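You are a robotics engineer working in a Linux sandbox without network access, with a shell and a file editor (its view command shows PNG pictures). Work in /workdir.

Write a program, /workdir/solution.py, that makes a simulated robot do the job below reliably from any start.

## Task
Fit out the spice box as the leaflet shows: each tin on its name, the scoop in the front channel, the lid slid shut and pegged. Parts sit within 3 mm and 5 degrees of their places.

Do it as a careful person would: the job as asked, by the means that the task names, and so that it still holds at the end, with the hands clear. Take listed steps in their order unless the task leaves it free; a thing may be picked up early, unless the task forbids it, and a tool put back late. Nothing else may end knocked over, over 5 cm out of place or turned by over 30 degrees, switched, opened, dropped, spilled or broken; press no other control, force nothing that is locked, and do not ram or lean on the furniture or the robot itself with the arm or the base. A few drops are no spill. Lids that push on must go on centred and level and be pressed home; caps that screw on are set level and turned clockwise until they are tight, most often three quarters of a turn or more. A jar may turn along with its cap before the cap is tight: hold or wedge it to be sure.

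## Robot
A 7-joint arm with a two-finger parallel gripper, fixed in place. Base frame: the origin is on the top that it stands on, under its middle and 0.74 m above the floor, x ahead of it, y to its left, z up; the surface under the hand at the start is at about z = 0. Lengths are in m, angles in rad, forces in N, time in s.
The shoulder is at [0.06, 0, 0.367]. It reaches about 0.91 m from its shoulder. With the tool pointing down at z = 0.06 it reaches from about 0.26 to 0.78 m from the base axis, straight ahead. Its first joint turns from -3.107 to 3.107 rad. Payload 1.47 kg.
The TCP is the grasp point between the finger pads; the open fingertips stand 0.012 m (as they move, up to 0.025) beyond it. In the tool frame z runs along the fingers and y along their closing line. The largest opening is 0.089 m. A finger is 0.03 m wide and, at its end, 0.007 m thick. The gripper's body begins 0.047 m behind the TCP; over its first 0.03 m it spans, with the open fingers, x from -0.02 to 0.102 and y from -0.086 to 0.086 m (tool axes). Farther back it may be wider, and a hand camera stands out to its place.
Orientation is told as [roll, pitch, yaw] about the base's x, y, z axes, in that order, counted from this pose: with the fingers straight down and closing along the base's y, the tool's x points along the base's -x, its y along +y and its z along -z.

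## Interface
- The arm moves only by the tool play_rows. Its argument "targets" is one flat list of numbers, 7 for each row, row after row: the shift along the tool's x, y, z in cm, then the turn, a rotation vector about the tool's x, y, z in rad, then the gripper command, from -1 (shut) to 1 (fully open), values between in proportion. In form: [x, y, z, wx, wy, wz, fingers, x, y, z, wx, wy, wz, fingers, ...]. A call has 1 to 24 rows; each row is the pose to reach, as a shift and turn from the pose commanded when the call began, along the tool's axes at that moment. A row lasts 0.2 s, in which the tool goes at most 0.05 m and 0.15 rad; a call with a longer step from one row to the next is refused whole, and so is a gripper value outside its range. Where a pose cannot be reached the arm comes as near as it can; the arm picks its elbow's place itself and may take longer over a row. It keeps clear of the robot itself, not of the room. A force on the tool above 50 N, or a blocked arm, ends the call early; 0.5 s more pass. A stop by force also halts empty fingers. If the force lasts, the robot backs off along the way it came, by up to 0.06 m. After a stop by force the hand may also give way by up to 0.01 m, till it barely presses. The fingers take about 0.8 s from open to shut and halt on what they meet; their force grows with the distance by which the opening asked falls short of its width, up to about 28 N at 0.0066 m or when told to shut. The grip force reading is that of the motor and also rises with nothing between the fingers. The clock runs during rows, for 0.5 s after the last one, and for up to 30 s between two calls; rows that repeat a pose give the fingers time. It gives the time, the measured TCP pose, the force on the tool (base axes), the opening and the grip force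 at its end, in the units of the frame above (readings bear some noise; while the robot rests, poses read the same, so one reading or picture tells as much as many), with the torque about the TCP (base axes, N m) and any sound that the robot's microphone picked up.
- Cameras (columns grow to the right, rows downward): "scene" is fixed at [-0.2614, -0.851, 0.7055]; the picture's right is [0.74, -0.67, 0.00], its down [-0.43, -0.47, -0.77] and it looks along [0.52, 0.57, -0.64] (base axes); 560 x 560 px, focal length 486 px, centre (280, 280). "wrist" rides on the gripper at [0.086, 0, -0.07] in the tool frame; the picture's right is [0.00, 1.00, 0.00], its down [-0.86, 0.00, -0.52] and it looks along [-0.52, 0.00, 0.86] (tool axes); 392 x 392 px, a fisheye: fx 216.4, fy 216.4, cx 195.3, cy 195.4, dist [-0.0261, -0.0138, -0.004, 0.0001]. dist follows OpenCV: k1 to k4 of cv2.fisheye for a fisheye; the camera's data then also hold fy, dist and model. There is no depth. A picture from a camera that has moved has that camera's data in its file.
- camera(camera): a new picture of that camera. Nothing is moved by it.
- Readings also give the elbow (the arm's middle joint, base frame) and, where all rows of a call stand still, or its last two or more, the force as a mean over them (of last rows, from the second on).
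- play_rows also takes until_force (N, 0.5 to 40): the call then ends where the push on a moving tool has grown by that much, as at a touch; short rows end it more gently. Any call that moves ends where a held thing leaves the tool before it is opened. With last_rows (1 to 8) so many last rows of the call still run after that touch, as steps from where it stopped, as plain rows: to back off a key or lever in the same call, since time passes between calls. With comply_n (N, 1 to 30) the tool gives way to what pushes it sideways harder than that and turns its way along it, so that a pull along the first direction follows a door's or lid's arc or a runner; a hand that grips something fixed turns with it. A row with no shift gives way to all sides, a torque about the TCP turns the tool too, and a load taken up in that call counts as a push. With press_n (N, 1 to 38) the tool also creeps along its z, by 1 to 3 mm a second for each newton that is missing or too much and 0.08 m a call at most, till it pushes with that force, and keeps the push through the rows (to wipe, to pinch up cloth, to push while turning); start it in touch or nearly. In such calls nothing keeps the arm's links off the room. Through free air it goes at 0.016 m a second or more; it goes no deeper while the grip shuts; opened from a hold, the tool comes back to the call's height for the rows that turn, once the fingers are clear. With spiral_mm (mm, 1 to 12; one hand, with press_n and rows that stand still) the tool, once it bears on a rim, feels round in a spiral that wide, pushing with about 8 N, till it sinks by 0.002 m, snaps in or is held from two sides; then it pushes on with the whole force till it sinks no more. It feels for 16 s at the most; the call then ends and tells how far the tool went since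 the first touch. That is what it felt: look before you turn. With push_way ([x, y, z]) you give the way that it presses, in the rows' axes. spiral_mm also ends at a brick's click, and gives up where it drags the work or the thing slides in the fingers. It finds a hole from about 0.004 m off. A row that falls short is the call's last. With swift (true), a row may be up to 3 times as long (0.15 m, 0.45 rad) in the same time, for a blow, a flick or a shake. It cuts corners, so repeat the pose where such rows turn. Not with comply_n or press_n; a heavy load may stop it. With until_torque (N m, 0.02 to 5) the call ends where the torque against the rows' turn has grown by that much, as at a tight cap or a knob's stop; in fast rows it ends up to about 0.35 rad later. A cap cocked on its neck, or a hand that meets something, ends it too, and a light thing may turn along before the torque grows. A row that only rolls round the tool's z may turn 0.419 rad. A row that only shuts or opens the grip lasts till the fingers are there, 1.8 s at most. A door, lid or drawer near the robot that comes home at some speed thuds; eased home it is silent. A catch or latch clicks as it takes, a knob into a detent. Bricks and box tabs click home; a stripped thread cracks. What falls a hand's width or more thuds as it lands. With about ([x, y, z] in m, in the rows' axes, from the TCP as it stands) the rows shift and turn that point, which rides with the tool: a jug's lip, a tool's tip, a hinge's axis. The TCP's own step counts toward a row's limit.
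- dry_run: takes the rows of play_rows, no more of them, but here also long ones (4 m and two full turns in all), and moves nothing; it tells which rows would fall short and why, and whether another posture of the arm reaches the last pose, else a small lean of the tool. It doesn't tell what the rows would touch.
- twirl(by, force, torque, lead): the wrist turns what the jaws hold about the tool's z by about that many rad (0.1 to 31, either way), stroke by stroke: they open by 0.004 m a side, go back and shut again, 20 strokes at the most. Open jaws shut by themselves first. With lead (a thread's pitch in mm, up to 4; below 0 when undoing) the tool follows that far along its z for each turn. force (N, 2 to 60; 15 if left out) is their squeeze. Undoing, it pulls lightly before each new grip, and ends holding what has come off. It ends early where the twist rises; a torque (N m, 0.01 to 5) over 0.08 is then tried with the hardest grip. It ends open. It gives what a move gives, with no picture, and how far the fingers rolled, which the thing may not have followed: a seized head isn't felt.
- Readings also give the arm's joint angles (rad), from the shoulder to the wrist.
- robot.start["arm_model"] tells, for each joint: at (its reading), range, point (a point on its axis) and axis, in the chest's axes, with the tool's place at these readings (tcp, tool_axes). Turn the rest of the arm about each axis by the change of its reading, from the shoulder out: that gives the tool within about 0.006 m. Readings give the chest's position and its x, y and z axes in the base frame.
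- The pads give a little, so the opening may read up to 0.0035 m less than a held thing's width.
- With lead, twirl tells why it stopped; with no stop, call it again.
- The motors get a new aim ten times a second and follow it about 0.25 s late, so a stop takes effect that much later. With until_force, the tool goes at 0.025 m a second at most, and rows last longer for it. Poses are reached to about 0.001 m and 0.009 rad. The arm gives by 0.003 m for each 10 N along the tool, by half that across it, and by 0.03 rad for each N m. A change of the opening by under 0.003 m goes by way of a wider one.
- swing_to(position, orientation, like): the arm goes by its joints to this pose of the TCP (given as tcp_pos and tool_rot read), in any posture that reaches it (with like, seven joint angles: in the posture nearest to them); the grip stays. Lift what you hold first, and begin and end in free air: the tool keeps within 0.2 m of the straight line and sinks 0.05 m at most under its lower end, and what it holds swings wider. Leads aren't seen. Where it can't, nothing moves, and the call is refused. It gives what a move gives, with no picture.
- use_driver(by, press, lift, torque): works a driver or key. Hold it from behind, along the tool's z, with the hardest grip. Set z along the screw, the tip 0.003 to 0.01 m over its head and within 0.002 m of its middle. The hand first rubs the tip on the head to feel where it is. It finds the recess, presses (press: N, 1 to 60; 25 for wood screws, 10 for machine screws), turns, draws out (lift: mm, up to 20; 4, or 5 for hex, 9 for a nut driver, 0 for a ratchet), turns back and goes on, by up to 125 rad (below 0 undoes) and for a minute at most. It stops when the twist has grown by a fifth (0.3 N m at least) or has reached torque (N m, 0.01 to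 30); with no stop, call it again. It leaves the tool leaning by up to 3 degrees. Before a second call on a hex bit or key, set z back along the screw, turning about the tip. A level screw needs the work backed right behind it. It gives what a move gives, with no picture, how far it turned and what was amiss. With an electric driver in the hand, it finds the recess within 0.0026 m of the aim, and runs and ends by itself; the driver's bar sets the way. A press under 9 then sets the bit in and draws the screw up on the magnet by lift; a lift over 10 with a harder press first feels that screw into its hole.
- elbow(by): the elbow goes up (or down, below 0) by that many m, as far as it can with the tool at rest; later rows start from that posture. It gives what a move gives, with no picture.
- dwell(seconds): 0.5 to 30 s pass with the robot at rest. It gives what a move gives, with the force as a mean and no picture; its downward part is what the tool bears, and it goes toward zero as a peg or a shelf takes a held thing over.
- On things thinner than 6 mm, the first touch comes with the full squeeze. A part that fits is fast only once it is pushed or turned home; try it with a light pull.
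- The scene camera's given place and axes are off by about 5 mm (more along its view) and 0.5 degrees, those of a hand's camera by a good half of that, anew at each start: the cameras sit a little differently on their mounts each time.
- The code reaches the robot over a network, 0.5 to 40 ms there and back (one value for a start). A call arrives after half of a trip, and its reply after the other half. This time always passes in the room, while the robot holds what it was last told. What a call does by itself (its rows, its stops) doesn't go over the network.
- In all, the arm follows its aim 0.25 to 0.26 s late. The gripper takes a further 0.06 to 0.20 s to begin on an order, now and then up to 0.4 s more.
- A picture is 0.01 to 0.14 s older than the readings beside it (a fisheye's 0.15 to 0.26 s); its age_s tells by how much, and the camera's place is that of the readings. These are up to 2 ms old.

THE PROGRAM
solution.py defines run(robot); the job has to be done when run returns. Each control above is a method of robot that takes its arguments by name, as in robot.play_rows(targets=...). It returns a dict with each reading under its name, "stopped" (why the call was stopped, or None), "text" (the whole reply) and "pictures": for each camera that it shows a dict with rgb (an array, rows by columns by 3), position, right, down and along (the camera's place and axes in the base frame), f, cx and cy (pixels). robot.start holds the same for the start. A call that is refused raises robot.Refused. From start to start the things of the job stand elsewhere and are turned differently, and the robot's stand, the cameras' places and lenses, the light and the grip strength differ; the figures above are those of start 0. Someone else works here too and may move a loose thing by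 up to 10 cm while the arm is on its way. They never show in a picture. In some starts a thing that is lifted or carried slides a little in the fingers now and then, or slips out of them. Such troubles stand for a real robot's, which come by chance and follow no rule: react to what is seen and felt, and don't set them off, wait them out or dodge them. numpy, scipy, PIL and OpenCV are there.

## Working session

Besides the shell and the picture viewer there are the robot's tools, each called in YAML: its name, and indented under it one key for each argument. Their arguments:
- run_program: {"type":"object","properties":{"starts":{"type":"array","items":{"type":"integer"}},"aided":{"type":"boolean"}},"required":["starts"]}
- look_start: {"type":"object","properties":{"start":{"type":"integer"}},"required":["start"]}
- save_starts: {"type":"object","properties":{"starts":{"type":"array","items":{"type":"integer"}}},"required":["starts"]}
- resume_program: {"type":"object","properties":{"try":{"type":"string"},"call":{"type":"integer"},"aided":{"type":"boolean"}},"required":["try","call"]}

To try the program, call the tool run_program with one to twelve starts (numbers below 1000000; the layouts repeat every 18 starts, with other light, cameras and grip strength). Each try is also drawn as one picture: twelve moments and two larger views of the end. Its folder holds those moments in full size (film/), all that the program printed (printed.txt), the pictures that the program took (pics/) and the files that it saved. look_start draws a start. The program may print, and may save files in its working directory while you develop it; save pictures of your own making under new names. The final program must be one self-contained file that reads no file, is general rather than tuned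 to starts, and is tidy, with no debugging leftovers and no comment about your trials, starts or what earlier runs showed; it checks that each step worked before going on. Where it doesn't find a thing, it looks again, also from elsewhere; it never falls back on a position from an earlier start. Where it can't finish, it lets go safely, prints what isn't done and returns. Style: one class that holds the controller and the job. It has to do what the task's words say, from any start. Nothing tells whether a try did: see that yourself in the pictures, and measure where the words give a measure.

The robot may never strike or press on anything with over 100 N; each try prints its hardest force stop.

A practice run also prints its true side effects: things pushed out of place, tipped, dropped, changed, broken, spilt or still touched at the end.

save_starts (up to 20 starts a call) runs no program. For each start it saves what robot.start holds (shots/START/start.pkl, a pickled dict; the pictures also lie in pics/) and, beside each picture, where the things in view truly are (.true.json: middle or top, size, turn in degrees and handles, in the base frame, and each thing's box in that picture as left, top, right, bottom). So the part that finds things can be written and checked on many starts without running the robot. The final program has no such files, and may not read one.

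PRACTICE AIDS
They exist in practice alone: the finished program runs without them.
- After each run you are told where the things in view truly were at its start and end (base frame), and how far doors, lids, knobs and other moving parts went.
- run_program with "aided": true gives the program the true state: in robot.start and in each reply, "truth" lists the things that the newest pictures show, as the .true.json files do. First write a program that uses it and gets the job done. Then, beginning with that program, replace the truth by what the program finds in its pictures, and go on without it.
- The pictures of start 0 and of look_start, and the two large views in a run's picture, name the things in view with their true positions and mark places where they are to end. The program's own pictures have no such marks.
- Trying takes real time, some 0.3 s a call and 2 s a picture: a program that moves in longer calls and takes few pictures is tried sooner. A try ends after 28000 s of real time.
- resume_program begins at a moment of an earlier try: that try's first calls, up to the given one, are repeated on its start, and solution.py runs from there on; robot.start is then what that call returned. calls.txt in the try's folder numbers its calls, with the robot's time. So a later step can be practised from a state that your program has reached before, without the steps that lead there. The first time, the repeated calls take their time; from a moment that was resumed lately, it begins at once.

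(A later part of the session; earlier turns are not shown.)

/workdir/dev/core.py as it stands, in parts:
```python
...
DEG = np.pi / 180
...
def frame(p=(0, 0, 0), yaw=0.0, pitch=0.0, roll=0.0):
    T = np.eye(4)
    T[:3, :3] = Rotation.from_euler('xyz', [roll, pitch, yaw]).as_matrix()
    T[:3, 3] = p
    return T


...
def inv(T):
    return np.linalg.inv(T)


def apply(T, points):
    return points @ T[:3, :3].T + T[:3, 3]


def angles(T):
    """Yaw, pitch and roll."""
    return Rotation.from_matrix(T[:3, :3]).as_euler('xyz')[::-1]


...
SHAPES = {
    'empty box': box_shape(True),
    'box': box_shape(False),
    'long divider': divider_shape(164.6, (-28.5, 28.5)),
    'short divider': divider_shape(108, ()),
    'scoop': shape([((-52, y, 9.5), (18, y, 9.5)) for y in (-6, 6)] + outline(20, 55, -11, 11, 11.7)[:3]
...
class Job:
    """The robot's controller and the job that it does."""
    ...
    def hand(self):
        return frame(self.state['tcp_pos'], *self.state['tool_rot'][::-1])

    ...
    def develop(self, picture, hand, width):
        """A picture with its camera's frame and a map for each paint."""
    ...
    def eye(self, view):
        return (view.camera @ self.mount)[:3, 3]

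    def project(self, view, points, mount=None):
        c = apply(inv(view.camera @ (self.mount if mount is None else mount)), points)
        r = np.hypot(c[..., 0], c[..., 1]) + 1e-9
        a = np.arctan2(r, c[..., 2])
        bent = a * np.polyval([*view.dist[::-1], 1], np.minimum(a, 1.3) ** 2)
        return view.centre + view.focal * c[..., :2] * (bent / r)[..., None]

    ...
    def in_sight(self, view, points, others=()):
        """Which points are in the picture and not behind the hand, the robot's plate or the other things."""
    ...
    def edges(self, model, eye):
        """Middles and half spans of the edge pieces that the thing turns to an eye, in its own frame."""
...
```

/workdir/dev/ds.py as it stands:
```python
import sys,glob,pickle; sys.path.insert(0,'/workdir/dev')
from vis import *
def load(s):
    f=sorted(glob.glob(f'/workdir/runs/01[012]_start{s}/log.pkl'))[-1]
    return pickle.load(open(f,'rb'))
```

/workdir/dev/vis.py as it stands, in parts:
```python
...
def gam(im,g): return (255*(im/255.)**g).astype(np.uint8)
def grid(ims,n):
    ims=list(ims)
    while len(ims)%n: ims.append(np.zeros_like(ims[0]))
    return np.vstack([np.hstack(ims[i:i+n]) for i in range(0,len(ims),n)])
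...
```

```bash
cd /workdir && cat src/job.py dev/devrun.py
```

```text
    # ---------------------------------------------------------------- handling

    @staticmethod
    def grasps(name, pose):
        """(cost, the hand's pose in the part's frame) for the ways to take a part that can go on to its place."""
        if name == 'long divider':
            return [(0, mm(0, 0, 50, yaw)) for yaw in (0, 180)]
        if name == 'short divider':
            return [(0, mm(yaw=yaw) @ mm(22, 0, 50)) for yaw in (0, 180)]
        if name == 'scoop':
            return [(0.3 * (yaw == 0), mm(-25, 0, 28.5, yaw)) for yaw in (0, 180)]
        if name == 'lid':
            return [(abs(yaw) / 60 + abs(lean) / 12, mm(z=20, yaw=yaw, pitch=lean) @ mm(z=16 + abs(lean) / 8))
                    for yaw in range(-150, 181, 30) for lean in (0, -15, 15)]
        if name == 'peg' and tilt_of(pose) > 0.6:
            level = inv(pose) @ frame(apply(pose, np.array([0, 0, 29 * MM])), np.arctan2(pose[1, 2], pose[0, 2]))
            return [(0, level @ mm(-10.6, 0, 5.1, pitch=45) @ mm(z=25))]
        if name == 'peg':
            return [(0, mm(z=48, yaw=yaw)) for yaw in range(0, 360, 20)]
        return [(abs(lean) / 10, mm(z=40, yaw=yaw, pitch=lean) @ mm(z=19.5 + abs(lean) / 4)) for yaw in (0, 90, 180, 270) for lean in (0, -12)]

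    @staticmethod
    def rough_grasps(name, pose):
        """Ways to take a part that only serve to put it down somewhere better."""
        if name == 'scoop':
            return [(abs(roll) / 20 + abs(x + 25) / 30, mm(x, 0, 7, yaw, roll=roll) @ mm(z=21.5 + abs(roll) / 12))
                    for x in (-25, -10, -40) for yaw in (0, 180) for roll in (0, -15, 15, -25, 25, -35, 35, -45, 45)]
        if name == 'peg' and tilt_of(pose) > 0.6:
            level = inv(pose) @ frame(apply(pose, np.array([0, 0, 27 * MM])), np.arctan2(pose[1, 2], pose[0, 2]))
            return [(abs(x) / 10 + abs(turn) / 20, level @ mm(yaw=turn) @ mm(x, 0, 20, yaw))
                    for x in (0, 6, 12, 16, -6, -12) for turn in (0, -20, 20) for yaw in (0, 180)]
        return []

    @staticmethod
    def seats(name, place, grasp):
        """(cost, pose in the box's frame) in which a part may be let go."""
        if name == 'scoop':
            return [(0, place @ mm(55, 1.5, 0) @ mm(pitch=14) @ mm(-55))]
        if name == 'peg':
            lean = np.arctan2(grasp[1, 2], grasp[0, 2]) if tilt_of(grasp) > 0.3 else None
            if lean is not None:
                return [(abs(yaw) / 20, place @ frame(yaw=yaw * DEG - lean)) for yaw in (0, -20, 20, -40, 40)]
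            return [(abs(yaw) / 200, place @ frame(yaw=yaw * DEG - angles(grasp)[0])) for yaw in range(-180, 180, 45)]
        if name in TINS:
            return [(3 * (yaw != 0), place @ mm(yaw=yaw)) for yaw in (0, 90, 180, 270)]
        return [(0, place @ mm(yaw=yaw)) for yaw in (0, 180)[:1 + ('divider' in name)]]

    def options(self, name, pose, place, near):
        """(cost, grasp, seat), the best first, for each way to take a part and fit it that looks clear."""
        out = []
        for cost, grasp in self.grasps(name, pose):
            if self.collides(pose @ grasp, JAWS[name][0], near, 0.001) or self.collides(pose @ grasp, JAWS[name][0], self.leaflet, 0.005):
                continue
            for extra, seat in self.seats(name, place, grasp):
                ends = [pose @ grasp, self.box @ seat @ grasp] + [self.box @ frame((RUN_UP, 0, 0)) @ seat @ grasp] * (name == 'lid')
                out.append((cost + extra + sum(map(self.strain, ends)) + 0.05 * turn_of(inv(self.hand) @ ends[0]), grasp, seat))
        return sorted((option for option in out if option[0] < 10), key=lambda option: option[0])

    def neighbours(self, name, pose, view):
        """What stands so near a part that the fingers have to mind it."""
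        near = [(SOLID_BOX, self.box)] if np.abs(apply(inv(self.box), pose[:3, 3])[:2] / (0.1, 0.085)).max() > 1 else []
        if name == 'peg':
            block = SHAPES['block']
            T = self.scan(block, mm(z=10), [view], pose[:2, 3], 0.06, 0.0013, [(SHAPES['peg'], pose)], most=1)[0][1]
            T = self.fit(block, T, [view], (2, 2, 0, 0, 0, 4))
            self.note('block', np.round(self.support(block, T, [view]), 2), T)
            if np.prod(self.support(block, T, [view])) > 0.3:
                near.append((block, T))
        return near

    def can_take(self, name, take):
        opening, self.opening = self.opening, JAWS[name][0]
        able = self.reachable([take @ mm(z=60)], 0.135) and self.reachable([take @ mm(z=60), take, take @ mm(z=40)])
        self.opening = opening
        return able

    def lettering(self, pose, view):
        """A tin's pose turned so that its name reads from -y, as the labels in the box do."""
        ticks = np.arange(-24, 24.1, 0.5)
        top = self.sample(view.rgb, self.project(view, apply(pose, MM * lattice(ticks, ticks, [30]).reshape(97, 97, 3))), cv2.INTER_CUBIC).mean(2)
        fine = np.abs(top - cv2.GaussianBlur(top, (0, 0), 2.5))
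        band = lattice(np.arange(-12, 12.1), np.arange(-16.5, -11.4), [0])
        yaw = max(range(0, 360, 2), key=lambda a: np.sqrt(self.sample(fine, 2 * apply(mm(yaw=a), band)[:, 1::-1] + 48)).mean())
        return pose @ mm(yaw=yaw)

    def take(self, name, pose, grasp, view):
        """Look again from right above a part, grip it and lift it clear."""
        wide, width, _ = JAWS[name]
        self.opening = wide
        self.travel(pose @ grasp @ mm(z=60))
        rest = frame((*-pose[:2, 3], 0)) @ pose
        now = self.spot(name, [view, self.look()], pose[:2, 3], 0.008, [rest] + [r for r in self.rests(name) if abs(tilt_of(r) - tilt_of(rest)) < 0.6])
        if now is None:
            raise Trouble(f'the {name} is no longer where it was seen')
        if not SHAPES[name].period and tilt_of(now) < 0.6:
            now[:3, :3] = pose[:3, :3]
        pose = min(now, now @ mm(yaw=180), key=lambda T: turn_of(inv(pose) @ T))
        goal = pose @ grasp
        self.settle(goal @ mm(z=22))
        if self.touch(goal, 4) and np.linalg.norm((self.hand - goal)[:3, 3]) > 0.004:
            raise Trouble(f'the fingers met something on their way to the {name}')
        if np.abs((self.hand - goal)[:2, 3]).max() > 0.6 * MM:
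            self.settle(goal)
        self.fingers(0)
        self.note('grip', name, self.state['width'], inv(goal) @ self.hand)
        if not width - 0.002 < self.state['width'] < width + 0.005:
            raise Trouble(f'the fingers did not close on the {name}')
        self.held, self.carried = name, inv(self.hand) @ pose
        self.emptied.append(pose[:2, 3])
        squared = frame((0, -apply(self.carried, inv(self.carried)[:3, 3] * (1, 0, 1) * bool(SHAPES[name].period) * (name != 'lid')
                                   + (not SHAPES[name].period or name == 'lid') * np.array([0, 0, 0.03]))[1], 0))
        self.carried = squared @ self.carried
        self.move(self.hand @ mm(z=15), step=0.006)
        self.move(self.hand @ mm(z=25), step=0.015)
        out = frame((*0.01 * (self.hand[:2, 3] - AXIS) / radius(self.hand[:3, 3]), 0))
        clear = self.hand
        while plate_gap(apply(clear @ self.carried, SHAPES[name].mid)) < 0.012 or (name == 'lid' and radius(clear[:3, 3]) < 0.21):
            clear = out @ clear
        self.move(clear, step=0.015)

    def carry_height(self):
        """The hand's height at which the held part clears the box, and the lid also the robot's plate."""
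        sag = self.hand[2, 3] - apply(self.hand @ self.carried, np.vstack([SHAPES[self.held].mid, np.zeros(3)]))[:, 2].min()
        return max(0.125, sag + (0.115 if self.held == 'lid' else 0.085))

    def check_hold(self, view):
        """Measure how the part sits in the fingers now."""
        model, pivot = SHAPES[self.held], view.hand @ mm(z=-15)
        play = {'peg': (0.3, 0.3, 2, 0.5, 0.7, 0), 'lid': (1, 1, 2, 2, 3, 2)}.get(self.held, (2, 0.5, 2, 0.7, 2, 1))

        def fitted(start):
            T = self.fit(model, pivot @ start @ inv(pivot) @ view.hand @ self.carried, [view], play, pivot=pivot)
            return np.prod(self.support(model, T, [view])), T

        mark, T = fitted(np.eye(4))
        self.note('hold', self.held, np.round(self.support(model, T, [view]), 2), inv(pivot) @ T @ inv(view.hand @ self.carried) @ pivot)
        self.carried = inv(view.hand) @ T

    def hand_for(self, pose):
        """The hand's pose that puts the held part at a pose in the box's frame."""
        return self.box @ pose @ inv(self.carried)

    def line_up(self, pose, looks=1):
        """Bring the held part to a pose in the box's frame, measuring both the box and the hold there."""
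        for _ in range(looks + 3):
            self.travel(self.hand_for(pose), min(self.carry_height(), max(self.hand[2, 3], self.hand_for(pose)[2, 3])))
            view = self.look()
            self.check_hold(view)
            if self.see_box(view) and np.linalg.norm((self.hand_for(pose) - self.hand)[:3, 3]) < 0.008:
                return view
        raise Trouble('the box keeps moving')

    def depth_left(self, seat):
        return (inv(self.box) @ self.hand @ self.carried)[2, 3] - seat[2, 3]

    def let_go(self, lift=0.05):
        name, self.held = self.held, None
        self.fingers(JAWS[name][2])
        self.move(self.hand @ mm(z=20), step=0.008)
        self.move(frame((0, 0, lift)) @ self.hand)

    def set_aside(self, name, place):
        """Put the held part down on free table, turned so that it is easy to take again."""
        gap = self.free_table(self.overview)
        spots = lattice(np.arange(0, 0.7, 0.02), np.arange(-0.6, 0.6, 0.02), [0])
        size = np.linalg.norm(SHAPES[name].mid[:, :2], axis=1).max()
        spots = spots[(radius(spots) > 0.27) & (radius(spots) < 0.55) & (plate_gap(spots[:, None]) > size + 0.04)]
        merit = np.minimum(gap(spots), size + 0.045) - 0.03 * np.linalg.norm(spots - self.hand[:3, 3], axis=1)
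        now = self.hand @ self.carried
        low = min(self.rests(name), key=lambda r: abs(tilt_of(r) - tilt_of(now)) + r[2, 3])[2, 3]
        poses = [frame((*spots[merit.argmax(), :2], low), yaw * DEG) @ frame(-now[:3, 3]) @ now for yaw in range(0, 360, 20)]
        near = [(SOLID_BOX, self.box)]
        pose = min(poses, key=lambda T: self.strain(T @ inv(self.carried)) + min([o[0] for o in self.options(name, T, place, near)] + [10])
                   + 10 * self.collides(T @ inv(self.carried), JAWS[name][0], near + self.leaflet, 0.005))
        goal = pose @ inv(self.carried)
        self.travel(frame((0, 0, 0.03)) @ goal, self.carry_height())
        self.touch(frame((0, 0, -0.004)) @ goal, 2.5, 0.002)
        pose = self.hand @ self.carried
        self.held = None
        self.fingers(JAWS[name][0])
        self.move(self.hand @ mm(z=50), step=0.015)
        return pose

    def fetch(self, name, place):
        """Find a part and take it in a way that suits its place; returns the seat to bring it to."""
        pose, view = self.find(name)
        for _ in range(3):
            pose = self.lettering(pose, view) if name in TINS else pose
            near = self.neighbours(name, pose, view)
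            for cost, grasp, seat in self.options(name, pose, place, near)[:8]:
                if self.can_take(name, pose @ grasp):
                    self.note('take', name, round(cost, 1), pose @ grasp)
                    self.take(name, pose, grasp, view)
                    return seat
            rough = sorted(self.rough_grasps(name, pose), key=lambda g: g[0] + self.strain(pose @ g[1]))
            rough = [g for _, g in rough if self.strain(pose @ g) < 10 and not self.collides(pose @ g, JAWS[name][0], near + self.leaflet, 0.001)]
            grasp = next((g for g in rough if self.can_take(name, pose @ g)), None)
            if grasp is None:
                break
            self.note('rough', name, pose @ grasp)
            self.take(name, pose, grasp, view)
            point = apply(self.set_aside(name, place), SHAPES[name].mid.mean(0))
            view = self.look_at(point, angles(self.hand)[0], 0.15)
            pose = self.spot(name, [view], point, 0.06)
            if pose is None:
                break
        raise Trouble(f'found no way to take the {name}')

    # ------------------------------------------------------------- the fitting

    def lower_in(self, name, seat):
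        """Lower a divider, a tin or the scoop into the box until it stands."""
        away = {'long divider': mm(x=2), 'short divider': mm(y=-2)}.get(name, np.eye(4))
        entry = {'long divider': 52, 'short divider': 50.5, 'scoop': 18}.get(name, 50)
        along = np.abs(seat[:3, 0]) * MM
        for nudge in (0, -0.7, 0.7, -1.4, 1.4):
            self.line_up(away @ mm(z=75 if name != 'scoop' else 45) @ seat)
            if 'divider' in name:
                self.line_up(away @ mm(z=entry + 1) @ seat)
            aim = frame(nudge * along) @ seat
            self.settle(self.hand_for(mm(z=entry) @ aim))
            self.touch(self.hand_for(mm(z=-3) @ aim), 7 if 'divider' in name else 3, 0.002 if name == 'scoop' else 0.003)
            self.note('down', name, inv(seat) @ inv(self.box) @ self.hand @ self.carried, self.state['stopped'])
            if self.depth_left(seat) < 0.004:
                return self.let_go()
            self.move(frame((0, 0, 0.072 - (self.hand @ self.carried)[2, 3])) @ self.hand, step=0.01)
        raise Trouble(f'the {name} does not go in')

    def slide_lid(self, seat):
        """Lay the lid's leading edge on the low wall and slide it home."""
        def at(out, up=0.5):
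            return frame((out, 0, up * MM)) @ seat

        self.line_up(at(RUN_UP, 57))
        for up in (0.5, -1.0, 1.5, -2.5):
            self.line_up(at(RUN_UP, 14))
            self.settle(self.hand_for(at(RUN_UP, up)))
            self.touch(self.hand_for(at(RUN_UP - 0.03, up)), 4, 0.002)
            out = (inv(self.box) @ self.hand @ self.carried)[0, 3] - seat[0, 3]
            self.note('porch', round(out / MM, 1), self.state['stopped'])
            if out < RUN_UP - 0.026:
                break
            self.move(self.hand_for(at(RUN_UP, up)), step=0.005)
        else:
            raise Trouble('the lid does not enter its groove')
        for goal in (0.07, 0.015, -0.0015, -0.002, -0.002, -0.003):
            view = self.look()
            self.check_hold(view)
            self.track_box(view)
            out = (inv(self.box) @ self.hand @ self.carried)[0, 3] - seat[0, 3]
            self.note('slide', inv(seat) @ inv(self.box) @ self.hand @ self.carried, self.box)
            if out < 0.0006:
                break
            self.touch(self.hand_for(at(goal, 0.6)), 14, 0.004)
        self.let_go()

    def push_peg(self, seat):
        """Put the peg through the lid into the box's hole."""
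        self.line_up(mm(z=45) @ seat)
        self.settle(self.hand_for(mm(z=21) @ seat), 0.25 * MM)
        self.touch(self.hand_for(mm(z=-2) @ seat), 3, 0.0015)
        self.note('peg', inv(seat) @ inv(self.box) @ self.hand @ self.carried, self.state['stopped'])
        if self.depth_left(seat) > 0.009:
            down = FLIP * (self.hand[:3, :3].T @ (0, 0, -1))
            self.play([self.hand] * 8, press_n=8, spiral_mm=3, push_way=[float(v) for v in down])
            self.note('spiral', inv(seat) @ inv(self.box) @ self.hand @ self.carried, self.state['text'][-300:])
        if self.depth_left(seat) > 0.009:
            self.move(frame((0, 0, 0.03)) @ self.hand, step=0.01)
            raise Trouble('the peg does not go in')
        self.let_go()

    def seated(self, name, place):
        """Look at a part's place; how the part lies against it, or None if it is not there."""
        model = SHAPES[name]
        point = apply(self.box @ place, model.mid.mean(0))
        view = self.look_at(point, angles(self.hand)[0], 0.19 if name in ('lid', 'long divider') else 0.15, 8)
        self.fitted.append((model, place))
        try:
            if not self.see_box(view):
                view = self.look_at(apply(self.box @ place, model.mid.mean(0)), angles(self.hand)[0], 0.17, 8)
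                self.track_box(view)
        finally:
            self.fitted.pop()
        others = [(SHAPES['box'], self.box)] + self.contents()
        T = self.fit(model, self.box @ place, [view], (2, 2, 1, 0, 0, 2 * bool(model.period)), others, reaches=(4, 3, 2, 1.5))
        marks = self.support(model, T, [view], others)
        self.note('seated', name, np.round(marks, 2), inv(self.box @ place) @ T)
        return inv(self.box @ place) @ T if marks[0] > 0.4 else None

    def make_room(self):
        """If the robot's plate or column is in the way of the lid's run-up, slide the box round until it is not."""
        rim = MM * np.array([p for p in lattice(np.linspace(-96, 96, 13), np.linspace(-81, 81, 11), [0]) if abs(p[0]) > 95 or abs(p[1]) > 80])

        def room(T):
            start = T @ frame((RUN_UP + 0.002, 0, 0))
            return min(plate_gap(apply(start, rim * (0.98, 0.93, 1))), radius(start[:3, 3]) - 0.18)

        for _ in range(3):
            if room(self.box) > 0.006:
                return
            middle, yaw = self.box[:3, 3], angles(self.box)[0]
            gap = self.free_table([self.look_at(middle, bearing(middle) + turn * DEG, 0.3, 5) for turn in (90, 180, 270)] + self.overview, 'box')
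            shifts = lattice(np.arange(-0.12, 0.121, 0.01), np.arange(-0.12, 0.121, 0.01), np.arange(-120, 121, 6) * DEG)
            for dx, dy, turn in sorted(shifts, key=lambda s: np.hypot(s[0], s[1]) + 0.1 * abs(s[2])):
                way = [frame(middle + np.array([dx, dy, 0]) * min(1, 2 * s), yaw + turn * s * s) for s in np.linspace(1, 0.125, 8)][::-1]
                if room(way[-1]) > 0.022 and all(gap(apply(T, rim)).min() > 0.006 and plate_gap(apply(T, rim)) > 0.004 for T in way):
                    break
            else:
                raise Trouble('there is no room to slide the lid in')
            grips = [mm(-3.5, y, 78, turn) for y in (-76, 76) for turn in (0, 180)]
            grip = min(grips, key=lambda g: max(self.strain(T @ g) for T in [self.box] + way) + 20 * max(0, 0.09 - plate_gap((self.box @ g)[None, :3, 3])))
            self.note('room', way[-1], grip)
            self.opening = 0.02
            self.travel(self.box @ grip @ mm(z=60))
            before = self.box
            if not self.see_box(self.look()) or np.linalg.norm((self.box - before)[:3, 3]) > 0.005:
                continue
            self.settle(self.box @ grip @ mm(z=22))
            if not self.touch(self.box @ grip, 5):
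                self.fingers(0)
                for T in way:
                    self.move(T @ grip, step=0.008)
                self.box = way[-1]
                self.fingers(0.02)
            self.move(self.hand @ mm(z=50), step=0.015)
            self.see_box(self.look_at(self.box[:3, 3], angles(self.hand)[0], 0.2))
            self.note('moved', self.box)

    def fit_part(self, name, place):
        if name == 'lid':
            self.make_room()
        seat = self.fetch(name, place)
        if name == 'lid':
            self.slide_lid(seat)
        elif name == 'peg':
            self.push_peg(seat)
        else:
            self.lower_in(name, seat)
        if self.seated(name, place) is None:
            raise Trouble(f'the {name} is not in its place')
        self.fitted.append((SHAPES[name], place))

    def run(self):
        views = self.survey()
        self.find_box(views, calibrate=True)
        self.take_stock(views)
        self.make_room()
        for name, place in STEPS:
            self.fit_part(name, place)
        self.move(frame((0, 0, 0.08)) @ self.hand)

import pickle, traceback
class Dev(Job):
    def __init__(s,robot):
        super().__init__(robot); s.log=[]; s.lines=[]
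    def fmt(s,a):
        if isinstance(a,np.ndarray) and a.shape==(4,4): return '<%.1f %.1f %.1f|%.1f %.1f %.1f>'%(*a[:3,3]*1e3,*angles(a)/DEG)
        return str(a)[:300].replace('\n',' ')
    def note(s,*a):
        s.lines.append('%5.0f v%d '%(s.state['t'],len(s.log)-1)+' '.join(s.fmt(x) for x in a))
    def play(s,poses,**o):
        try: return super().play(poses,**o)
        finally:
            st=s.state['stopped']
            if st and 'changed by as much' not in st: s.note('STOP',st)
            for k,v in s.state.items():
                if 'sound' in k or 'heard' in k: s.note('SOUND',v)
    def look(s):
        s.state=s.robot.dwell(seconds=0.6); r=s.robot.camera(camera='wrist'); pic=r['pictures']['wrist']
        s.log.append(dict(pic=pic,hand=s.hand,width=s.state['width'],q=s.state['joint angles'],truth=r.get('truth'),held=s.held,carried=s.carried,box=s.box,mount=s.mount,nfit=len(s.fitted),t=s.state['t']))
        return s.develop(pic,s.hand,s.state['width'])
def run(robot):
    J=Dev(robot)
    try: J.run()
    except Exception as e:
        J.lines.append(traceback.format_exc()); print('EXC',repr(e)[:200])
    print('fitted',len(J.fitted))
    open('notes.txt','w').write('\n'.join(J.lines)+'\n'); pickle.dump(J.log,open('log.pkl','wb'))
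```

```bash
cd /workdir && cat runs/013_start11/notes.txt; ls runs/013_start11 runs/013_start11/film; tail -20 runs/013_start11/calls.txt
```

```text
   70 v12 guess long divider 0.6 <416.0 -39.0 10.0|92.8 0.0 0.0>
   83 v13 spot long divider 1.0 <413.0 -39.2 10.0|91.3 0.0 0.0>
   83 v13 take long divider 0.0 <413.0 -39.2 60.0|91.3 0.0 0.0>
   87 v14 spot long divider 0.89 <412.9 -39.0 10.0|91.2 0.0 0.0>
  106 v14 grip long divider 0.0048 <0.1 0.6 0.0|-0.1 0.0 0.0>
  118 v15 hold long divider [0.9  0.15] <-1.1 0.5 0.5|-0.2 0.0 0.3>
  121 v16 hold long divider [0.86 0.06] <-0.2 0.3 0.0|0.1 0.3 -0.1>
  129 v16 down long divider <0.4 0.7 0.4|0.1 0.1 -0.2> None
  135 v17 seated long divider [0.98 0.44] <-0.8 0.1 0.9|0.0 0.0 0.0>
  135 v17 guess short divider 0.63 <470.0 30.0 10.0|90.0 0.0 0.0>
  142 v18 spot short divider 0.95 <471.0 32.3 10.0|91.5 0.0 0.0>
  142 v18 take short divider 0.0 <471.5 10.3 60.0|-88.5 0.0 0.0>
  146 v19 spot short divider 0.79 <471.0 32.7 10.0|91.3 0.0 0.0>
  161 v19 grip short divider 0.0047 <0.1 0.0 -0.5|0.1 0.1 0.2>
  170 v20 hold short divider [0.82 0.3 ] <-0.3 -0.7 1.0|0.2 -0.5 0.6>
  172 v21 hold short divider [0.92 0.31] <0.1 -0.0 0.1|-0.1 1.0 -0.0>
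  177 v21 down short divider <-0.7 0.8 43.7|0.0 0.1 0.1> None
  180 v22 hold short divider [0.92 0.19] <-0.1 0.1 0.8|-0.0 -1.3 0.0>
  183 v23 hold short divider [0.84 0.22] <0.1 0.0 -0.5|-0.0 -0.1 -0.0>
  186 v23 down short divider <-0.0 0.2 43.8|-0.0 0.0 0.2> None
  189 v24 hold short divider [0.92 0.17] <0.1 0.1 0.5|0.1 -1.0 0.0>
  192 v25 hold short divider [0.85 0.27] <-0.3 -0.1 -0.1|0.1 -0.3 0.0>
  199 v25 down short divider <1.1 -0.2 1.3|-0.3 -0.3 0.0> None
  207 v26 seated short divider [0.95 0.05] <0.1 0.1 0.8|0.2 0.0 0.0>
  207 v26 guess short divider 0.59 <473.0 -105.0 10.0|90.0 0.0 0.0>
  216 v27 spot short divider 0.97 <474.4 -107.7 10.0|91.1 0.0 0.0>
  216 v27 take short divider 0.0 <474.0 -85.7 60.0|91.1 0.0 0.0>
  220 v28 spot short divider 0.83 <474.4 -107.6 10.0|91.1 0.0 0.0>
  234 v28 grip short divider 0.0046 <-0.1 0.3 0.4|-0.1 0.1 -0.2>
  243 v29 hold short divider [0.82 0.11] <-1.2 -1.1 0.3|-0.0 0.5 0.1>
  245 v30 hold short divider [0.9  0.07] <-0.6 0.4 0.1|-0.1 0.4 0.1>
  249 v30 down short divider <0.6 -0.0 44.0|-0.3 0.3 0.1> None
  251 v31 hold short divider [0.88 0.21] <-0.1 -0.2 1.1|0.0 -1.4 0.0>
  254 v32 hold short divider [0.9  0.11] <0.1 0.1 -0.4|-0.0 -0.1 -0.0>
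  261 v32 down short divider <0.7 -1.0 43.3|-0.1 -0.3 -0.1> None
  264 v33 hold short divider [0.89 0.17] <-0.2 -0.0 0.2|0.0 -1.8 0.0>
  266 v34 hold short divider [0.81 0.13] <0.1 0.1 -0.2|0.0 -0.3 0.0>
  275 v34 down short divider <-0.1 0.6 0.6|-0.2 0.3 0.1> None
  282 v35 seated short divider [0.98 0.05] <-0.2 -0.4 -0.6|-0.1 0.0 0.0>
  282 v35 guess turmeric 0.74 <295.0 533.0 10.0|0.0 0.0 0.0>
  290 v36 spot turmeric 0.97 <295.9 535.5 10.0|0.0 0.0 0.0>
  290 v36 take turmeric 0.0 <295.9 535.5 69.5|-82.0 0.0 0.0>
  294 v37 spot turmeric 0.97 <295.9 535.3 10.0|0.0 0.0 0.0>
  303 v37 grip turmeric 0.0134 <0.1 0.2 0.5|-0.1 -0.2 0.2>
  310 v38 hold turmeric [0.81 0.84] <0.0 0.5 1.3|-0.0 0.8 -0.3>
  317 v38 down turmeric <0.4 -0.3 1.4|-0.3 0.0 -0.0> None
  324 v39 seated turmeric [0.83 0.63] <-0.2 -0.4 0.2|-0.0 0.0 0.0>
  324 v39 guess chilli 0.54 <370.0 446.0 10.0|0.0 0.0 0.0>
  329 v40 spot chilli 0.9 <372.1 445.0 10.0|0.0 0.0 0.0>
  329 v40 take chilli 0.0 <372.1 445.0 69.5|-98.0 0.0 0.0>
  332 v41 spot chilli 0.81 <372.1 445.0 10.0|-98.0 0.0 0.0>
  343 v41 grip chilli 0.014 <-0.2 -0.4 -0.1|0.3 0.2 0.2>
  350 v42 hold chilli [0.69 0.68] <-0.0 0.4 -0.1|0.0 -0.4 0.1>
  364 v42 down chilli <-0.3 -0.5 -0.1|0.4 0.1 -0.1> None
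  371 v43 seated chilli [0.95 0.94] <-0.6 -0.0 0.4|0.0 0.0 0.0>
  371 v43 guess cumin 0.44 <304.0 617.0 10.0|0.0 0.0 0.0>
  379 v44 spot cumin 0.85 <304.7 617.1 10.0|0.0 0.0 0.0>
  379 v44 take cumin 0.0 <304.7 617.1 69.5|-86.0 0.0 0.0>
  382 v45 spot cumin 0.8 <304.6 617.0 10.0|0.0 0.0 0.0>
  391 v45 grip cumin 0.0138 <0.1 0.0 0.2|-0.3 -0.2 0.2>
  400 v46 hold cumin [0.74 0.41] <-0.1 0.4 -0.2|-0.0 -0.7 0.3>
  412 v46 down cumin <0.2 0.8 -0.2|0.2 -0.2 0.1> None
  419 v47 seated cumin [0.88 0.87] <-0.2 0.6 0.2|0.0 0.0 0.0>
  419 v47 guess kokum 0.6 <379.0 527.0 10.0|0.0 0.0 0.0>
  425 v48 spot kokum 0.92 <380.6 526.9 10.0|0.0 0.0 0.0>
  425 v48 take kokum 0.0 <380.6 526.9 69.5|-104.0 0.0 0.0>
  428 v49 spot kokum 0.81 <380.6 526.7 10.0|0.0 0.0 0.0>
  435 v49 grip kokum 0.0139 <-0.3 0.3 0.6|0.0 0.2 0.1>
  443 v50 hold kokum [0.72 0.68] <0.4 0.5 0.2|0.0 -0.4 0.4>
  452 v50 down kokum <-0.3 1.8 -0.0|0.2 0.1 0.3> None
  460 v51 seated kokum [0.98 0.96] <-0.8 1.7 0.6|-0.0 0.0 0.0>
  460 v51 guess salt 0.73 <289.0 455.0 10.0|0.0 0.0 0.0>
  464 v52 spot salt 0.94 <287.2 453.8 10.0|0.0 0.0 0.0>
  464 v52 take salt 0.0 <287.2 453.8 69.5|-68.0 0.0 0.0>
  467 v53 spot salt 0.96 <287.3 453.8 10.0|-68.0 0.0 0.0>
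  475 v53 grip salt 0.0141 <0.3 -0.8 -0.5|-0.0 0.1 0.1>
  482 v54 hold salt [0.63 0.68] <-0.5 0.4 -0.6|-0.0 0.4 0.5>
  490 v54 down salt <-0.3 0.2 -0.6|0.0 0.2 0.1> None
  497 v55 seated salt [0.93 0.8 ] <-0.1 0.5 0.3|-0.0 0.0 0.0>
  497 v55 guess coriander 0.71 <388.0 608.0 10.0|0.0 0.0 0.0>
  502 v56 spot coriander 0.93 <389.0 608.1 10.0|0.0 0.0 0.0>
  502 v56 take coriander 0.2 <389.0 608.1 69.5|-114.0 0.0 0.0>
  506 v57 spot coriander 0.79 <389.0 608.0 10.0|0.0 0.0 0.0>
  521 v57 grip coriander 0.0137 <-0.2 -0.0 -0.5|-0.2 -0.1 -0.3>
  529 v58 hold coriander [0.83 0.68] <1.7 0.6 -1.1|0.0 0.3 0.4>
  537 v58 down coriander <0.5 -0.5 -1.1|-0.2 0.2 -0.0> None
  544 v59 seated coriander [0.86 1.  ] <-1.0 -0.4 -0.0|0.0 0.0 0.0>
  544 v59 guess scoop 0.74 <211.0 542.0 16.0|-93.0 0.0 0.0>
  552 v60 spot scoop 0.96 <211.4 543.4 15.1|-95.8 -0.9 0.7>
  552 v60 take scoop 0.3 <213.6 568.7 43.2|-95.8 -0.9 0.7>
  556 v61 spot scoop 0.95 <212.7 543.4 16.3|-95.5 -1.1 7.5>
  570 v61 grip scoop 0.0121 <0.0 0.0 0.5|-0.1 0.3 -0.2>
  578 v62 hold scoop [0.69 0.57] <1.4 -0.0 0.7|-0.5 -1.0 0.0>
  585 v62 down scoop <-3.5 -0.2 16.0|0.1 -0.0 -0.1> None
  588 v63 hold scoop [0.65 0.55] <0.3 0.2 -0.7|0.1 -0.8 0.1>
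  598 v63 down scoop <-0.5 -0.9 0.1|0.2 -0.3 -0.2> None
  608 v64 seated scoop [0.61 1.04] <1.1 1.0 0.1|-0.8 0.0 0.0>
  608 v64 guess lid 0.63 <275.0 -18.0 10.0|90.0 0.0 0.0>
  620 v65 spot lid 0.82 <276.0 -19.4 10.0|-88.4 0.0 0.0>
  620 v65 take lid 0.2 <276.0 -19.4 46.0|-88.4 0.0 0.0>
  628 v66 spot lid 0.78 <275.4 -18.9 10.0|-88.6 0.0 0.0>
  647 v66 grip lid 0.0209 <0.2 0.2 0.4|0.0 -0.1 -0.4>
  654 v67 hold lid [0.76 0.86] <-0.4 0.8 0.0|-0.1 0.0 -0.1>
  657 v68 hold lid [0.81 0.86] <0.1 -0.2 0.6|0.0 0.0 0.1>
  665 v68 porch 147.0 None
  666 v69 hold lid [0.83 0.8 ] <0.1 0.1 -0.7|-0.2 1.0 -0.2>
  666 v69 slide <146.7 -0.6 -0.7|0.0 1.0 -0.0> <310.9 222.6 0.0|-92.5 0.0 0.0>
  673 v70 hold lid [0.85 0.69] <0.1 0.1 0.8|-0.1 0.4 -0.3>
  673 v70 slide <69.3 -0.1 1.6|-0.4 0.3 -0.3> <310.8 222.7 0.0|-92.4 0.0 0.0>
  679 v71 hold lid [0.76 0.46] <0.6 -0.4 0.9|-0.2 0.9 0.3>
  679 v71 slide <15.5 -0.3 1.3|0.1 0.8 0.1> <310.9 222.5 0.0|-92.4 0.0 0.0>
  682 v72 hold lid [0.56 0.81] <-1.2 0.2 1.5|0.2 0.1 -0.1>
  682 v72 slide <-0.2 -0.4 2.3|-0.1 -0.3 0.0> <311.1 222.8 0.0|-92.4 0.0 0.0>
  690 v73 seated lid [0.8  0.91] <-0.5 0.4 -0.2|-0.5 0.0 0.0>
  690 v73 guess peg 0.24 <263.0 -210.0 10.0|0.0 0.0 0.0>
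  701 v74 spot peg 1.05 <259.2 -213.6 0.0|0.0 0.0 0.0>
  701 v74 block [0.97 1.05] <270.5 -151.3 10.0|90.6 0.0 0.0>
  701 v74 take peg 0.0 <259.2 -213.6 48.0|80.0 0.0 0.0>
  704 v75 spot peg 1.01 <259.2 -213.2 0.0|0.0 0.0 0.0>
  718 v75 grip peg 0.0139 <0.3 0.1 -0.4|0.2 -0.1 0.2>
  729 v75 STOP stopped in row 16: the held thing left the tool; the commanded pose is now the measured one
Traceback (most recent call last):
  File "solution.py", line 1110, in run
    try: J.run()
         ~~~~~^^
  File "solution.py", line 1085, in run
    self.fit_part(name, place)
    ~~~~~~~~~~~~~^^^^^^^^^^^^^
  File "solution.py", line 1072, in fit_part
    self.push_peg(seat)
    ~~~~~~~~~~~~~^^^^^^
  File "solution.py", line 995, in push_peg
    self.line_up(mm(z=45) @ seat)
    ~~~~~~~~~~~~^^^^^^^^^^^^^^^^^
  File "solution.py", line 882, in line_up
    self.travel(self.hand_for(pose), min(self.carry_height(), max(self.hand[2, 3], self.hand_for(pose)[2, 3])))
    ~~~~~~~~~~~^^^^^^^^^^^^^^^^^^^^^^^^^^^^^^^^^^^^^^^^^^^^^^^^^^^^^^^^^^^^^^^^^^^^^^^^^^^^^^^^^^^^^^^^^^^^^^^^
  File "solution.py", line 307, in travel
    self.move(goal, height)
    ~~~~~~~~~^^^^^^^^^^^^^^
  File "solution.py", line 302, in move
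    if not self.go(goal, height, **options) or np.linalg.norm((self.hand - goal)[:3, 3]) > 0.02:
           ~~~~~~~^^^^^^^^^^^^^^^^^^^^^^^^^
  File "solution.py", line 296, in go
    if not self.play(poses[:n], **options):
           ~~~~~~~~~^^^^^^^^^^^^^^^^^^^^^^
  File "solution.py", line 1098, in play
    try: return super().play(poses,**o)
                ~~~~~~~~~~~~^^^^^^^^^^^
  File "solution.py", line 256, in play
    raise Trouble(f'the {name} slipped out of the fingers')
<run_path>.Trouble: the peg slipped out of the fingers

runs/013_start11:
calls.txt
film
film.png
log.pkl
notes.txt
pics
printed.txt
solution.py

runs/013_start11/film:
00_0s.png
01_37s.png
02_59s.png
03_96s.png
04_135s.png
05_169s.png
06_242s.png
07_302s.png
08_419s.png
09_578s.png
10_648s.png
11_729s.png
550 701.2 s dry_run
551 702.5 s play_rows
552 703.6 s dwell
553 703.6 s camera
554 705.5 s play_rows
555 706.7 s play_rows
556 707.9 s play_rows
557 710.0 s play_rows
558 710.9 s play_rows
559 712.1 s play_rows
560 713.2 s play_rows
561 714.4 s play_rows
562 715.5 s play_rows
563 716.7 s play_rows
564 717.6 s play_rows
565 718.8 s play_rows
566 719.7 s play_rows
567 720.5 s play_rows
568 725.0 s play_rows
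569 728.7 s play_rows
```

```bash
cd /workdir && cat runs/013_start9/notes.txt; cat dev/off.py; cat dev/vis.py | head -50
```

```text
   68 v12 guess long divider 0.58 <412.0 -96.0 10.0|92.8 0.0 0.0>
   77 v13 spot long divider 0.94 <409.6 -98.5 10.0|90.1 0.0 0.0>
   77 v13 take long divider 0.0 <409.6 -98.5 60.0|90.1 0.0 0.0>
   81 v14 spot long divider 0.83 <409.5 -98.2 10.0|90.0 0.0 0.0>
   91 v14 grip long divider 0.0049 <-0.1 -0.5 0.3|0.0 0.2 0.0>
  103 v15 hold long divider [0.62 0.1 ] <-0.3 -0.4 0.7|0.3 0.4 0.1>
  105 v16 hold long divider [0.83 0.14] <-0.5 -0.1 0.5|-0.2 1.6 0.1>
  112 v16 down long divider <-0.5 0.3 23.1|0.0 -0.1 0.3> None
  115 v17 hold long divider [0.87 0.03] <0.9 0.1 -0.9|0.4 -4.4 -0.0>
  117 v18 hold long divider [0.89 0.07] <0.0 0.1 -1.1|0.0 -0.4 -0.0>
  122 v18 down long divider <-0.9 -0.1 26.5|-0.2 0.2 -0.1> None
  125 v19 hold long divider [0.88 0.13] <0.2 0.3 -0.9|0.2 -0.3 -0.1>
  127 v20 hold long divider [0.86 0.07] <0.2 -0.3 -1.0|0.0 0.2 -0.0>
  132 v20 down long divider <0.9 -0.3 20.2|0.2 -0.1 -0.3> None
  136 v21 hold long divider [0.81 0.13] <-0.0 0.1 -0.8|0.0 -0.3 -0.0>
  138 v22 hold long divider [0.87 0.07] <0.6 0.1 -1.0|-0.0 0.2 0.0>
  145 v22 down long divider <-0.5 0.1 17.3|0.2 -0.3 0.0> None
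  149 v23 hold long divider [0.85 0.11] <0.0 0.0 -0.6|-0.1 -0.2 0.0>
  151 v24 hold long divider [0.84 0.06] <-0.2 -0.1 -0.8|0.0 0.1 0.0>
  156 v24 down long divider <1.5 1.9 16.3|0.1 -0.3 0.3> None
Traceback (most recent call last):
  File "solution.py", line 1110, in run
    try: J.run()
         ~~~~~^^
  File "solution.py", line 1085, in run
    self.fit_part(name, place)
    ~~~~~~~~~~~~~^^^^^^^^^^^^^
  File "solution.py", line 1074, in fit_part
    self.lower_in(name, seat)
    ~~~~~~~~~~~~~^^^^^^^^^^^^
  File "solution.py", line 963, in lower_in
    raise Trouble(f'the {name} does not go in')
<run_path>.Trouble: the long divider does not go in

import sys,time; sys.path.insert(0,'/workdir/dev')
from ds import load, grid, gam, pickle
exec(open('/workdir/src/geom.py').read()+'\nclass See:\n'+open('/workdir/src/see.py').read())
def setup(s):
    L,T=load(s); J=See(); J.mount=np.eye(4)
    V=[J.develop(l['pic'],l['hand'],l['width']) for l in L]
    for v,l in zip(V,L): v.tag=l['tag']
    return J,V,T
def tpose(t): return frame([*t['centre'][:2],t['foot_top_z'][0]],np.radians(t['yaw']))
def err(T,t,per=360):
    D=T[:3,3]-tpose(t)[:3,3]; a=(np.degrees(angles(T)[0])-t['yaw']+per/2)%per-per/2 if per else 0
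    return '(%.1f %.1f %.1f|%.1f)'%(*D*1e3,a)
def draw(J,v,items,k=3,crop=None,g=0.8):
    im=gam(cv2.resize(v.rgb[:,:,::-1],None,fx=k,fy=k,interpolation=cv2.INTER_CUBIC).clip(0,255),g).copy()
    for m,T in items:
        mid,half=J.edges(m,apply(inv(T),J.eye(v))); ok=J.in_sight(v,apply(T,mid))
        for p,o in zip((J.project(v,apply(T,mid))+.5)*k-.5,ok): cv2.circle(im,(int(p[0]*8),int(p[1]*8)),8,(0,255,0) if o else (0,0,255),-1,cv2.LINE_AA,3)
    if crop:
        c=((J.project(v,apply(items[0][1],items[0][0].mid)).mean(0))*k).astype(int); im=cv2.copyMakeBorder(im,*[2000]*4,0); im=im[c[1]+2000-crop:c[1]+2000+crop,c[0]+2000-crop:c[0]+2000+crop]
    return im
import numpy as np, cv2, pickle
def proj(pic,P):
    P=np.asarray(P,float); Rc=np.array([pic['right'],pic['down'],pic['along']])
    c=(P-np.array(pic['position']))@Rc.T
    if pic.get('model')=='fisheye':
        r=np.hypot(c[...,0],c[...,1])+1e-12; th=np.arctan2(r,c[...,2]); k=pic['dist']
        t2=th*th; td=th*(1+t2*(k[0]+t2*(k[1]+t2*(k[2]+t2*k[3]))))
        return np.stack([pic['cx']+pic['f']*td*c[...,0]/r,pic['cy']+pic['f']*td*c[...,1]/r],-1)
    return np.stack([pic['cx']+pic['f']*c[...,0]/c[...,2],pic['cy']+pic['f']*c[...,1]/c[...,2]],-1)
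def plane(pic,o,u,v,w,h,res):
    a=(np.arange(int(w/res))+.5)*res-w/2; b=(np.arange(int(h/res))+.5)*res-h/2
    P=np.array(o)+a[None,:,None]*np.array(u)+b[:,None,None]*np.array(v)
    uv=proj(pic,P).astype(np.float32)
    return cv2.remap(np.ascontiguousarray(pic['rgb'][:,:,::-1]),uv[...,0],uv[...,1],cv2.INTER_CUBIC)
def up(pic,k=3,gamma=1.0):
    im=cv2.resize(np.ascontiguousarray(pic['rgb'][:,:,::-1]),None,fx=k,fy=k,interpolation=cv2.INTER_CUBIC)
    return gam(im,gamma)
def gam(im,g): return (255*(im/255.)**g).astype(np.uint8)
def grid(ims,n):
    ims=list(ims)
    while len(ims)%n: ims.append(np.zeros_like(ims[0]))
    return np.vstack([np.hstack(ims[i:i+n]) for i in range(0,len(ims),n)])
from scipy.spatial.transform import Rotation as Rot
def adj(pic,x):
    """camera corrected by x = (rotvec, shift) in camera axes [, df, dcx, dcy]"""
    Rc=np.array([pic['right'],pic['down'],pic['along']]).T
    U,_,V=np.linalg.svd(Rc); Rc=U@V
    q=dict(pic); q['position']=np.array(pic['position'])+Rc@np.array(x[3:6])
    Rc=Rc@Rot.from_rotvec(x[:3]).as_matrix()
    q['right'],q['down'],q['along']=Rc.T
    if len(x)>6: q['f']=pic['f']+x[6]; q['cx']=pic['cx']+x[7]; q['cy']=pic['cy']+x[8]
    return q
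def ticks(im,w,h,res,step=0.01,col=(0,255,255),o=(0,0),sy=-1):
    H,W=im.shape[:2]
    for a in np.arange(-0.3,0.3,step):
        c=int(round((a-o[0]+w/2)/res-.5))
        if 0<=c<W:
            cv2.line(im,(c,0),(c,8),col,1); cv2.putText(im,'%d'%round(a*1000),(c-12,20),0,0.35,col,1)
        r=int(round((sy*(a-o[1])+h/2)/res-.5))
        if 0<=r<H:
            cv2.line(im,(0,r),(8,r),col,1); cv2.putText(im,'%d'%round(a*1000),(10,r+4),0,0.35,col,1)
    for a in np.arange(-0.3,0.3,step):
        for b in np.arange(-0.3,0.3,step):
            c=int(round((a-o[0]+w/2)/res-.5)); r=int(round((sy*(b-o[1])+h/2)/res-.5))
            if 0<=c<W and 0<=r<H: im[r,c]=col
    return im
```

View /workdir/runs/013_start11/film.png

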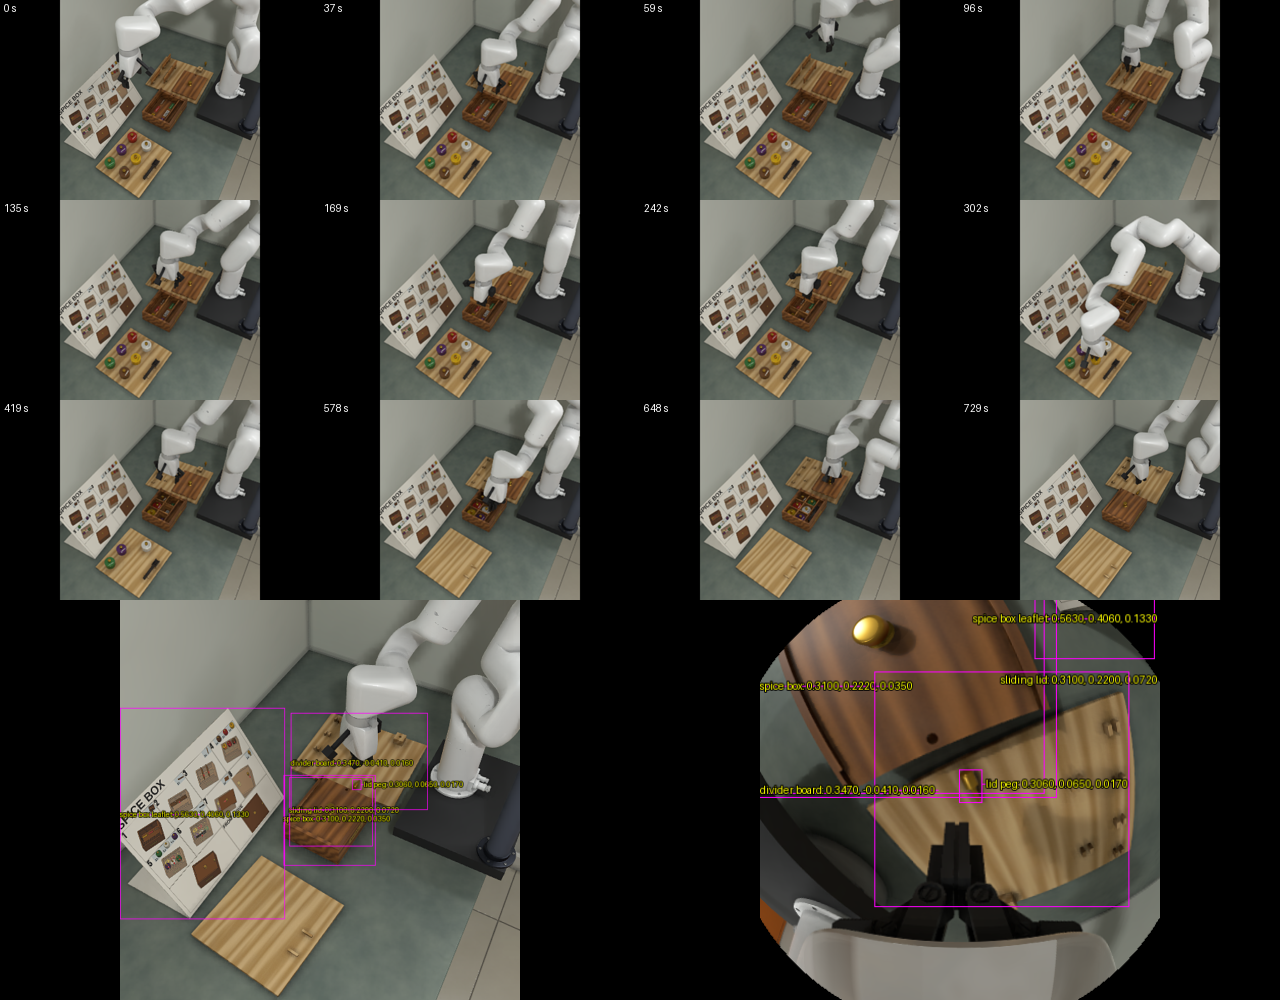

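```bash
cd /workdir && cat > dev/lg.py <<'EOF'
import sys; sys.path.insert(0,'/workdir/dev')
import pickle
from vis import grid, gam
exec(open('/workdir/dev/core.py').read())
class R0: start={}
def loadrun(d):
    L=pickle.load(open(f'/workdir/runs/{d}/log.pkl','rb')); J=Job(R0())
    return J,L
def view(J,L,i):
    l=L[i]; J.mount=L[min(i+1,len(L)-1)]['mount']; return J.develop(l['pic'],l['hand'],l['width'])
def tpose(t): return frame([*t['centre'][:2],t['foot_top_z'][0]],np.radians(t['yaw']))
def fmt(a): return '<%.1f %.1f %.1f|%.1f %.1f %.1f>'%(*a[:3,3]*1e3,*angles(a)/DEG)
def draw(J,v,items,k=3,crop=None,g=0.8,at=None):
    im=gam(cv2.resize(v.rgb[:,:,::-1],None,fx=k,fy=k,interpolation=cv2.INTER_CUBIC).clip(0,255),g).copy()
    for m,T in items:
        mid,half=J.edges(m,apply(inv(T),J.eye(v))); ok=J.in_sight(v,apply(T,mid))
        for p,o in zip((J.project(v,apply(T,mid))+.5)*k-.5,ok): cv2.circle(im,(int(p[0]*8),int(p[1]*8)),8,(0,255,0) if o else (0,0,255),-1,cv2.LINE_AA,3)
    if crop:
        c=((J.project(v,apply(items[0][1],items[0][0].mid)).mean(0) if at is None else np.array(at))*k).astype(int); im=cv2.copyMakeBorder(im,*[2000]*4,0); im=im[c[1]+2000-crop:c[1]+2000+crop,c[0]+2000-crop:c[0]+2000+crop]
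    return im
EOF
python - <<'EOF'
exec(open('/workdir/dev/lg.py').read())
J,L=loadrun('013_start9')
for i in range(14,25):
    l=L[i]; t={x['name']:x for x in l['truth']} if isinstance(l['truth'],list) else l['truth']
    if i==15: print(l['truth'] if len(str(l['truth']))<1500 else str(l['truth'])[:1500])
    print(i,fmt(l['hand']),fmt(l['box']), fmt(l['carried']) if l['carried'] is not None else None)
ims=[]
for i in (16,18,20,24):
    v=view(J,L,i); c=L[min(i+1,len(L)-1)]['carried']; b=L[min(i+1,len(L)-1)]['box']
    ims.append(draw(J,v,[(SHAPES['long divider'],v.hand@c),(SHAPES['box'],b)],k=2))
cv2.imwrite('v/a.png',grid(ims,2))
EOF
```

```text
14 <410.4 -98.3 119.5|89.9 0.2 -0.1> <312.0 194.7 0.0|-88.0 0.0 0.0> None
[{'name': 'spice box', 'centre': [0.313, 0.196, 0.035], 'size': [0.191, 0.161, 0.069], 'yaw': -88.0, 'tilt': 0, 'foot_top_z': [0.0, 0.069]}, {'name': 'long divider', 'centre': [0.33, 0.195, 0.108], 'size': [0.165, 0.005, 0.044], 'yaw': 92.0, 'tilt': 0, 'foot_top_z': [0.086, 0.13]}, {'name': 'short divider', 'centre': [0.47, -0.028, 0.032], 'size': [0.108, 0.005, 0.044], 'yaw': -90.0, 'tilt': 0, 'foot_top_z': [0.01, 0.054]}, {'name': 'short divider', 'centre': [0.47, -0.168, 0.032], 'size': [0.108, 0.005, 0.044], 'yaw': -90.0, 'tilt': 0, 'foot_top_z': [0.01, 0.054]}, {'name': 'turmeric tin', 'centre': [0.309, 0.484, 0.033], 'size': [0.047, 0.047, 0.046], 'yaw': -69.0, 'tilt': 0, 'foot_top_z': [0.01, 0.056]}, {'name': 'chilli tin', 'centre': [0.4, 0.41, 0.033], 'size': [0.047, 0.047, 0.046], 'yaw': -87.0, 'tilt': 0, 'foot_top_z': [0.01, 0.056]}, {'name': 'cumin tin', 'centre': [0.302, 0.566, 0.033], 'size': [0.047, 0.047, 0.046], 'yaw': -78.0, 'tilt': 0, 'foot_top_z': [0.01, 0.056]}, {'name': 'kokum tin', 'centre': [0.394, 0.491, 0.033], 'size': [0.047, 0.047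, 0.046], 'yaw': -96.0, 'tilt': 0, 'foot_top_z': [0.01, 0.056]}, {'name': 'salt tin', 'centre': [0.299, 0.412, 0.033], 'size': [0.047, 0.047, 0.046], 'yaw': -1.0, 'tilt': 0, 'foot_top_z': [0.01, 0.056]}, {'name': 'coriander tin', 'centre': [0.387, 0.573, 0.033], 'size': [0.047, 0.047, 0.046], 'yaw': -105.0, 'tilt': 0, 'foot_top_z': [0.01, 0.056]}, {'name': 'spice scoop', 'centre': [0.224, 0.477, 0.022], 'size': [0.11, 0.022
15 <330.4 196.6 136.5|-88.1 0.1 -0.2> <312.0 194.7 0.0|-88.0 0.0 0.0> <0.2 -0.0 -50.3|-0.0 -0.2 0.0>
16 <329.1 197.1 112.3|-88.6 0.1 -0.2> <312.1 194.7 0.0|-88.1 0.0 0.0> <-0.4 -0.4 -49.6|0.3 0.2 0.1>
17 <329.8 197.0 133.7|-87.8 -1.8 -0.3> <312.1 194.7 0.0|-88.1 0.0 0.0> <-1.8 -0.4 -49.1|0.1 1.8 0.3>
18 <329.8 195.5 112.7|-88.6 2.7 -0.4> <312.0 194.8 0.0|-88.1 0.0 0.0> <1.7 -0.3 -50.1|0.4 -2.6 0.2>
19 <329.8 195.3 135.7|-88.7 3.2 -0.3> <312.1 194.9 0.0|-88.1 0.0 0.0> <2.0 -0.2 -51.2|0.5 -3.0 0.2>
20 <330.3 196.3 115.6|-88.6 2.7 -0.1> <312.2 194.7 0.0|-88.0 0.0 0.0> <2.3 0.0 -52.1|0.6 -3.3 0.1>
21 <329.6 197.8 138.0|-89.1 3.3 0.1> <312.2 194.8 0.0|-88.0 0.0 0.0> <2.4 -0.3 -53.1|0.7 -3.1 0.1>
22 <329.4 196.0 116.5|-88.6 3.2 -0.1> <312.2 194.8 0.0|-88.0 0.0 0.0> <2.6 -0.2 -53.8|0.7 -3.3 0.1>
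23 <329.5 196.8 140.6|-89.1 3.3 -0.4> <312.3 194.5 0.0|-88.1 0.0 0.0> <3.0 -0.1 -54.9|0.7 -3.1 0.1>
24 <329.2 195.8 119.5|-88.5 3.4 -0.1> <312.0 194.7 0.0|-87.9 0.0 0.0> <3.2 -0.0 -55.5|0.6 -3.4 0.1>
```

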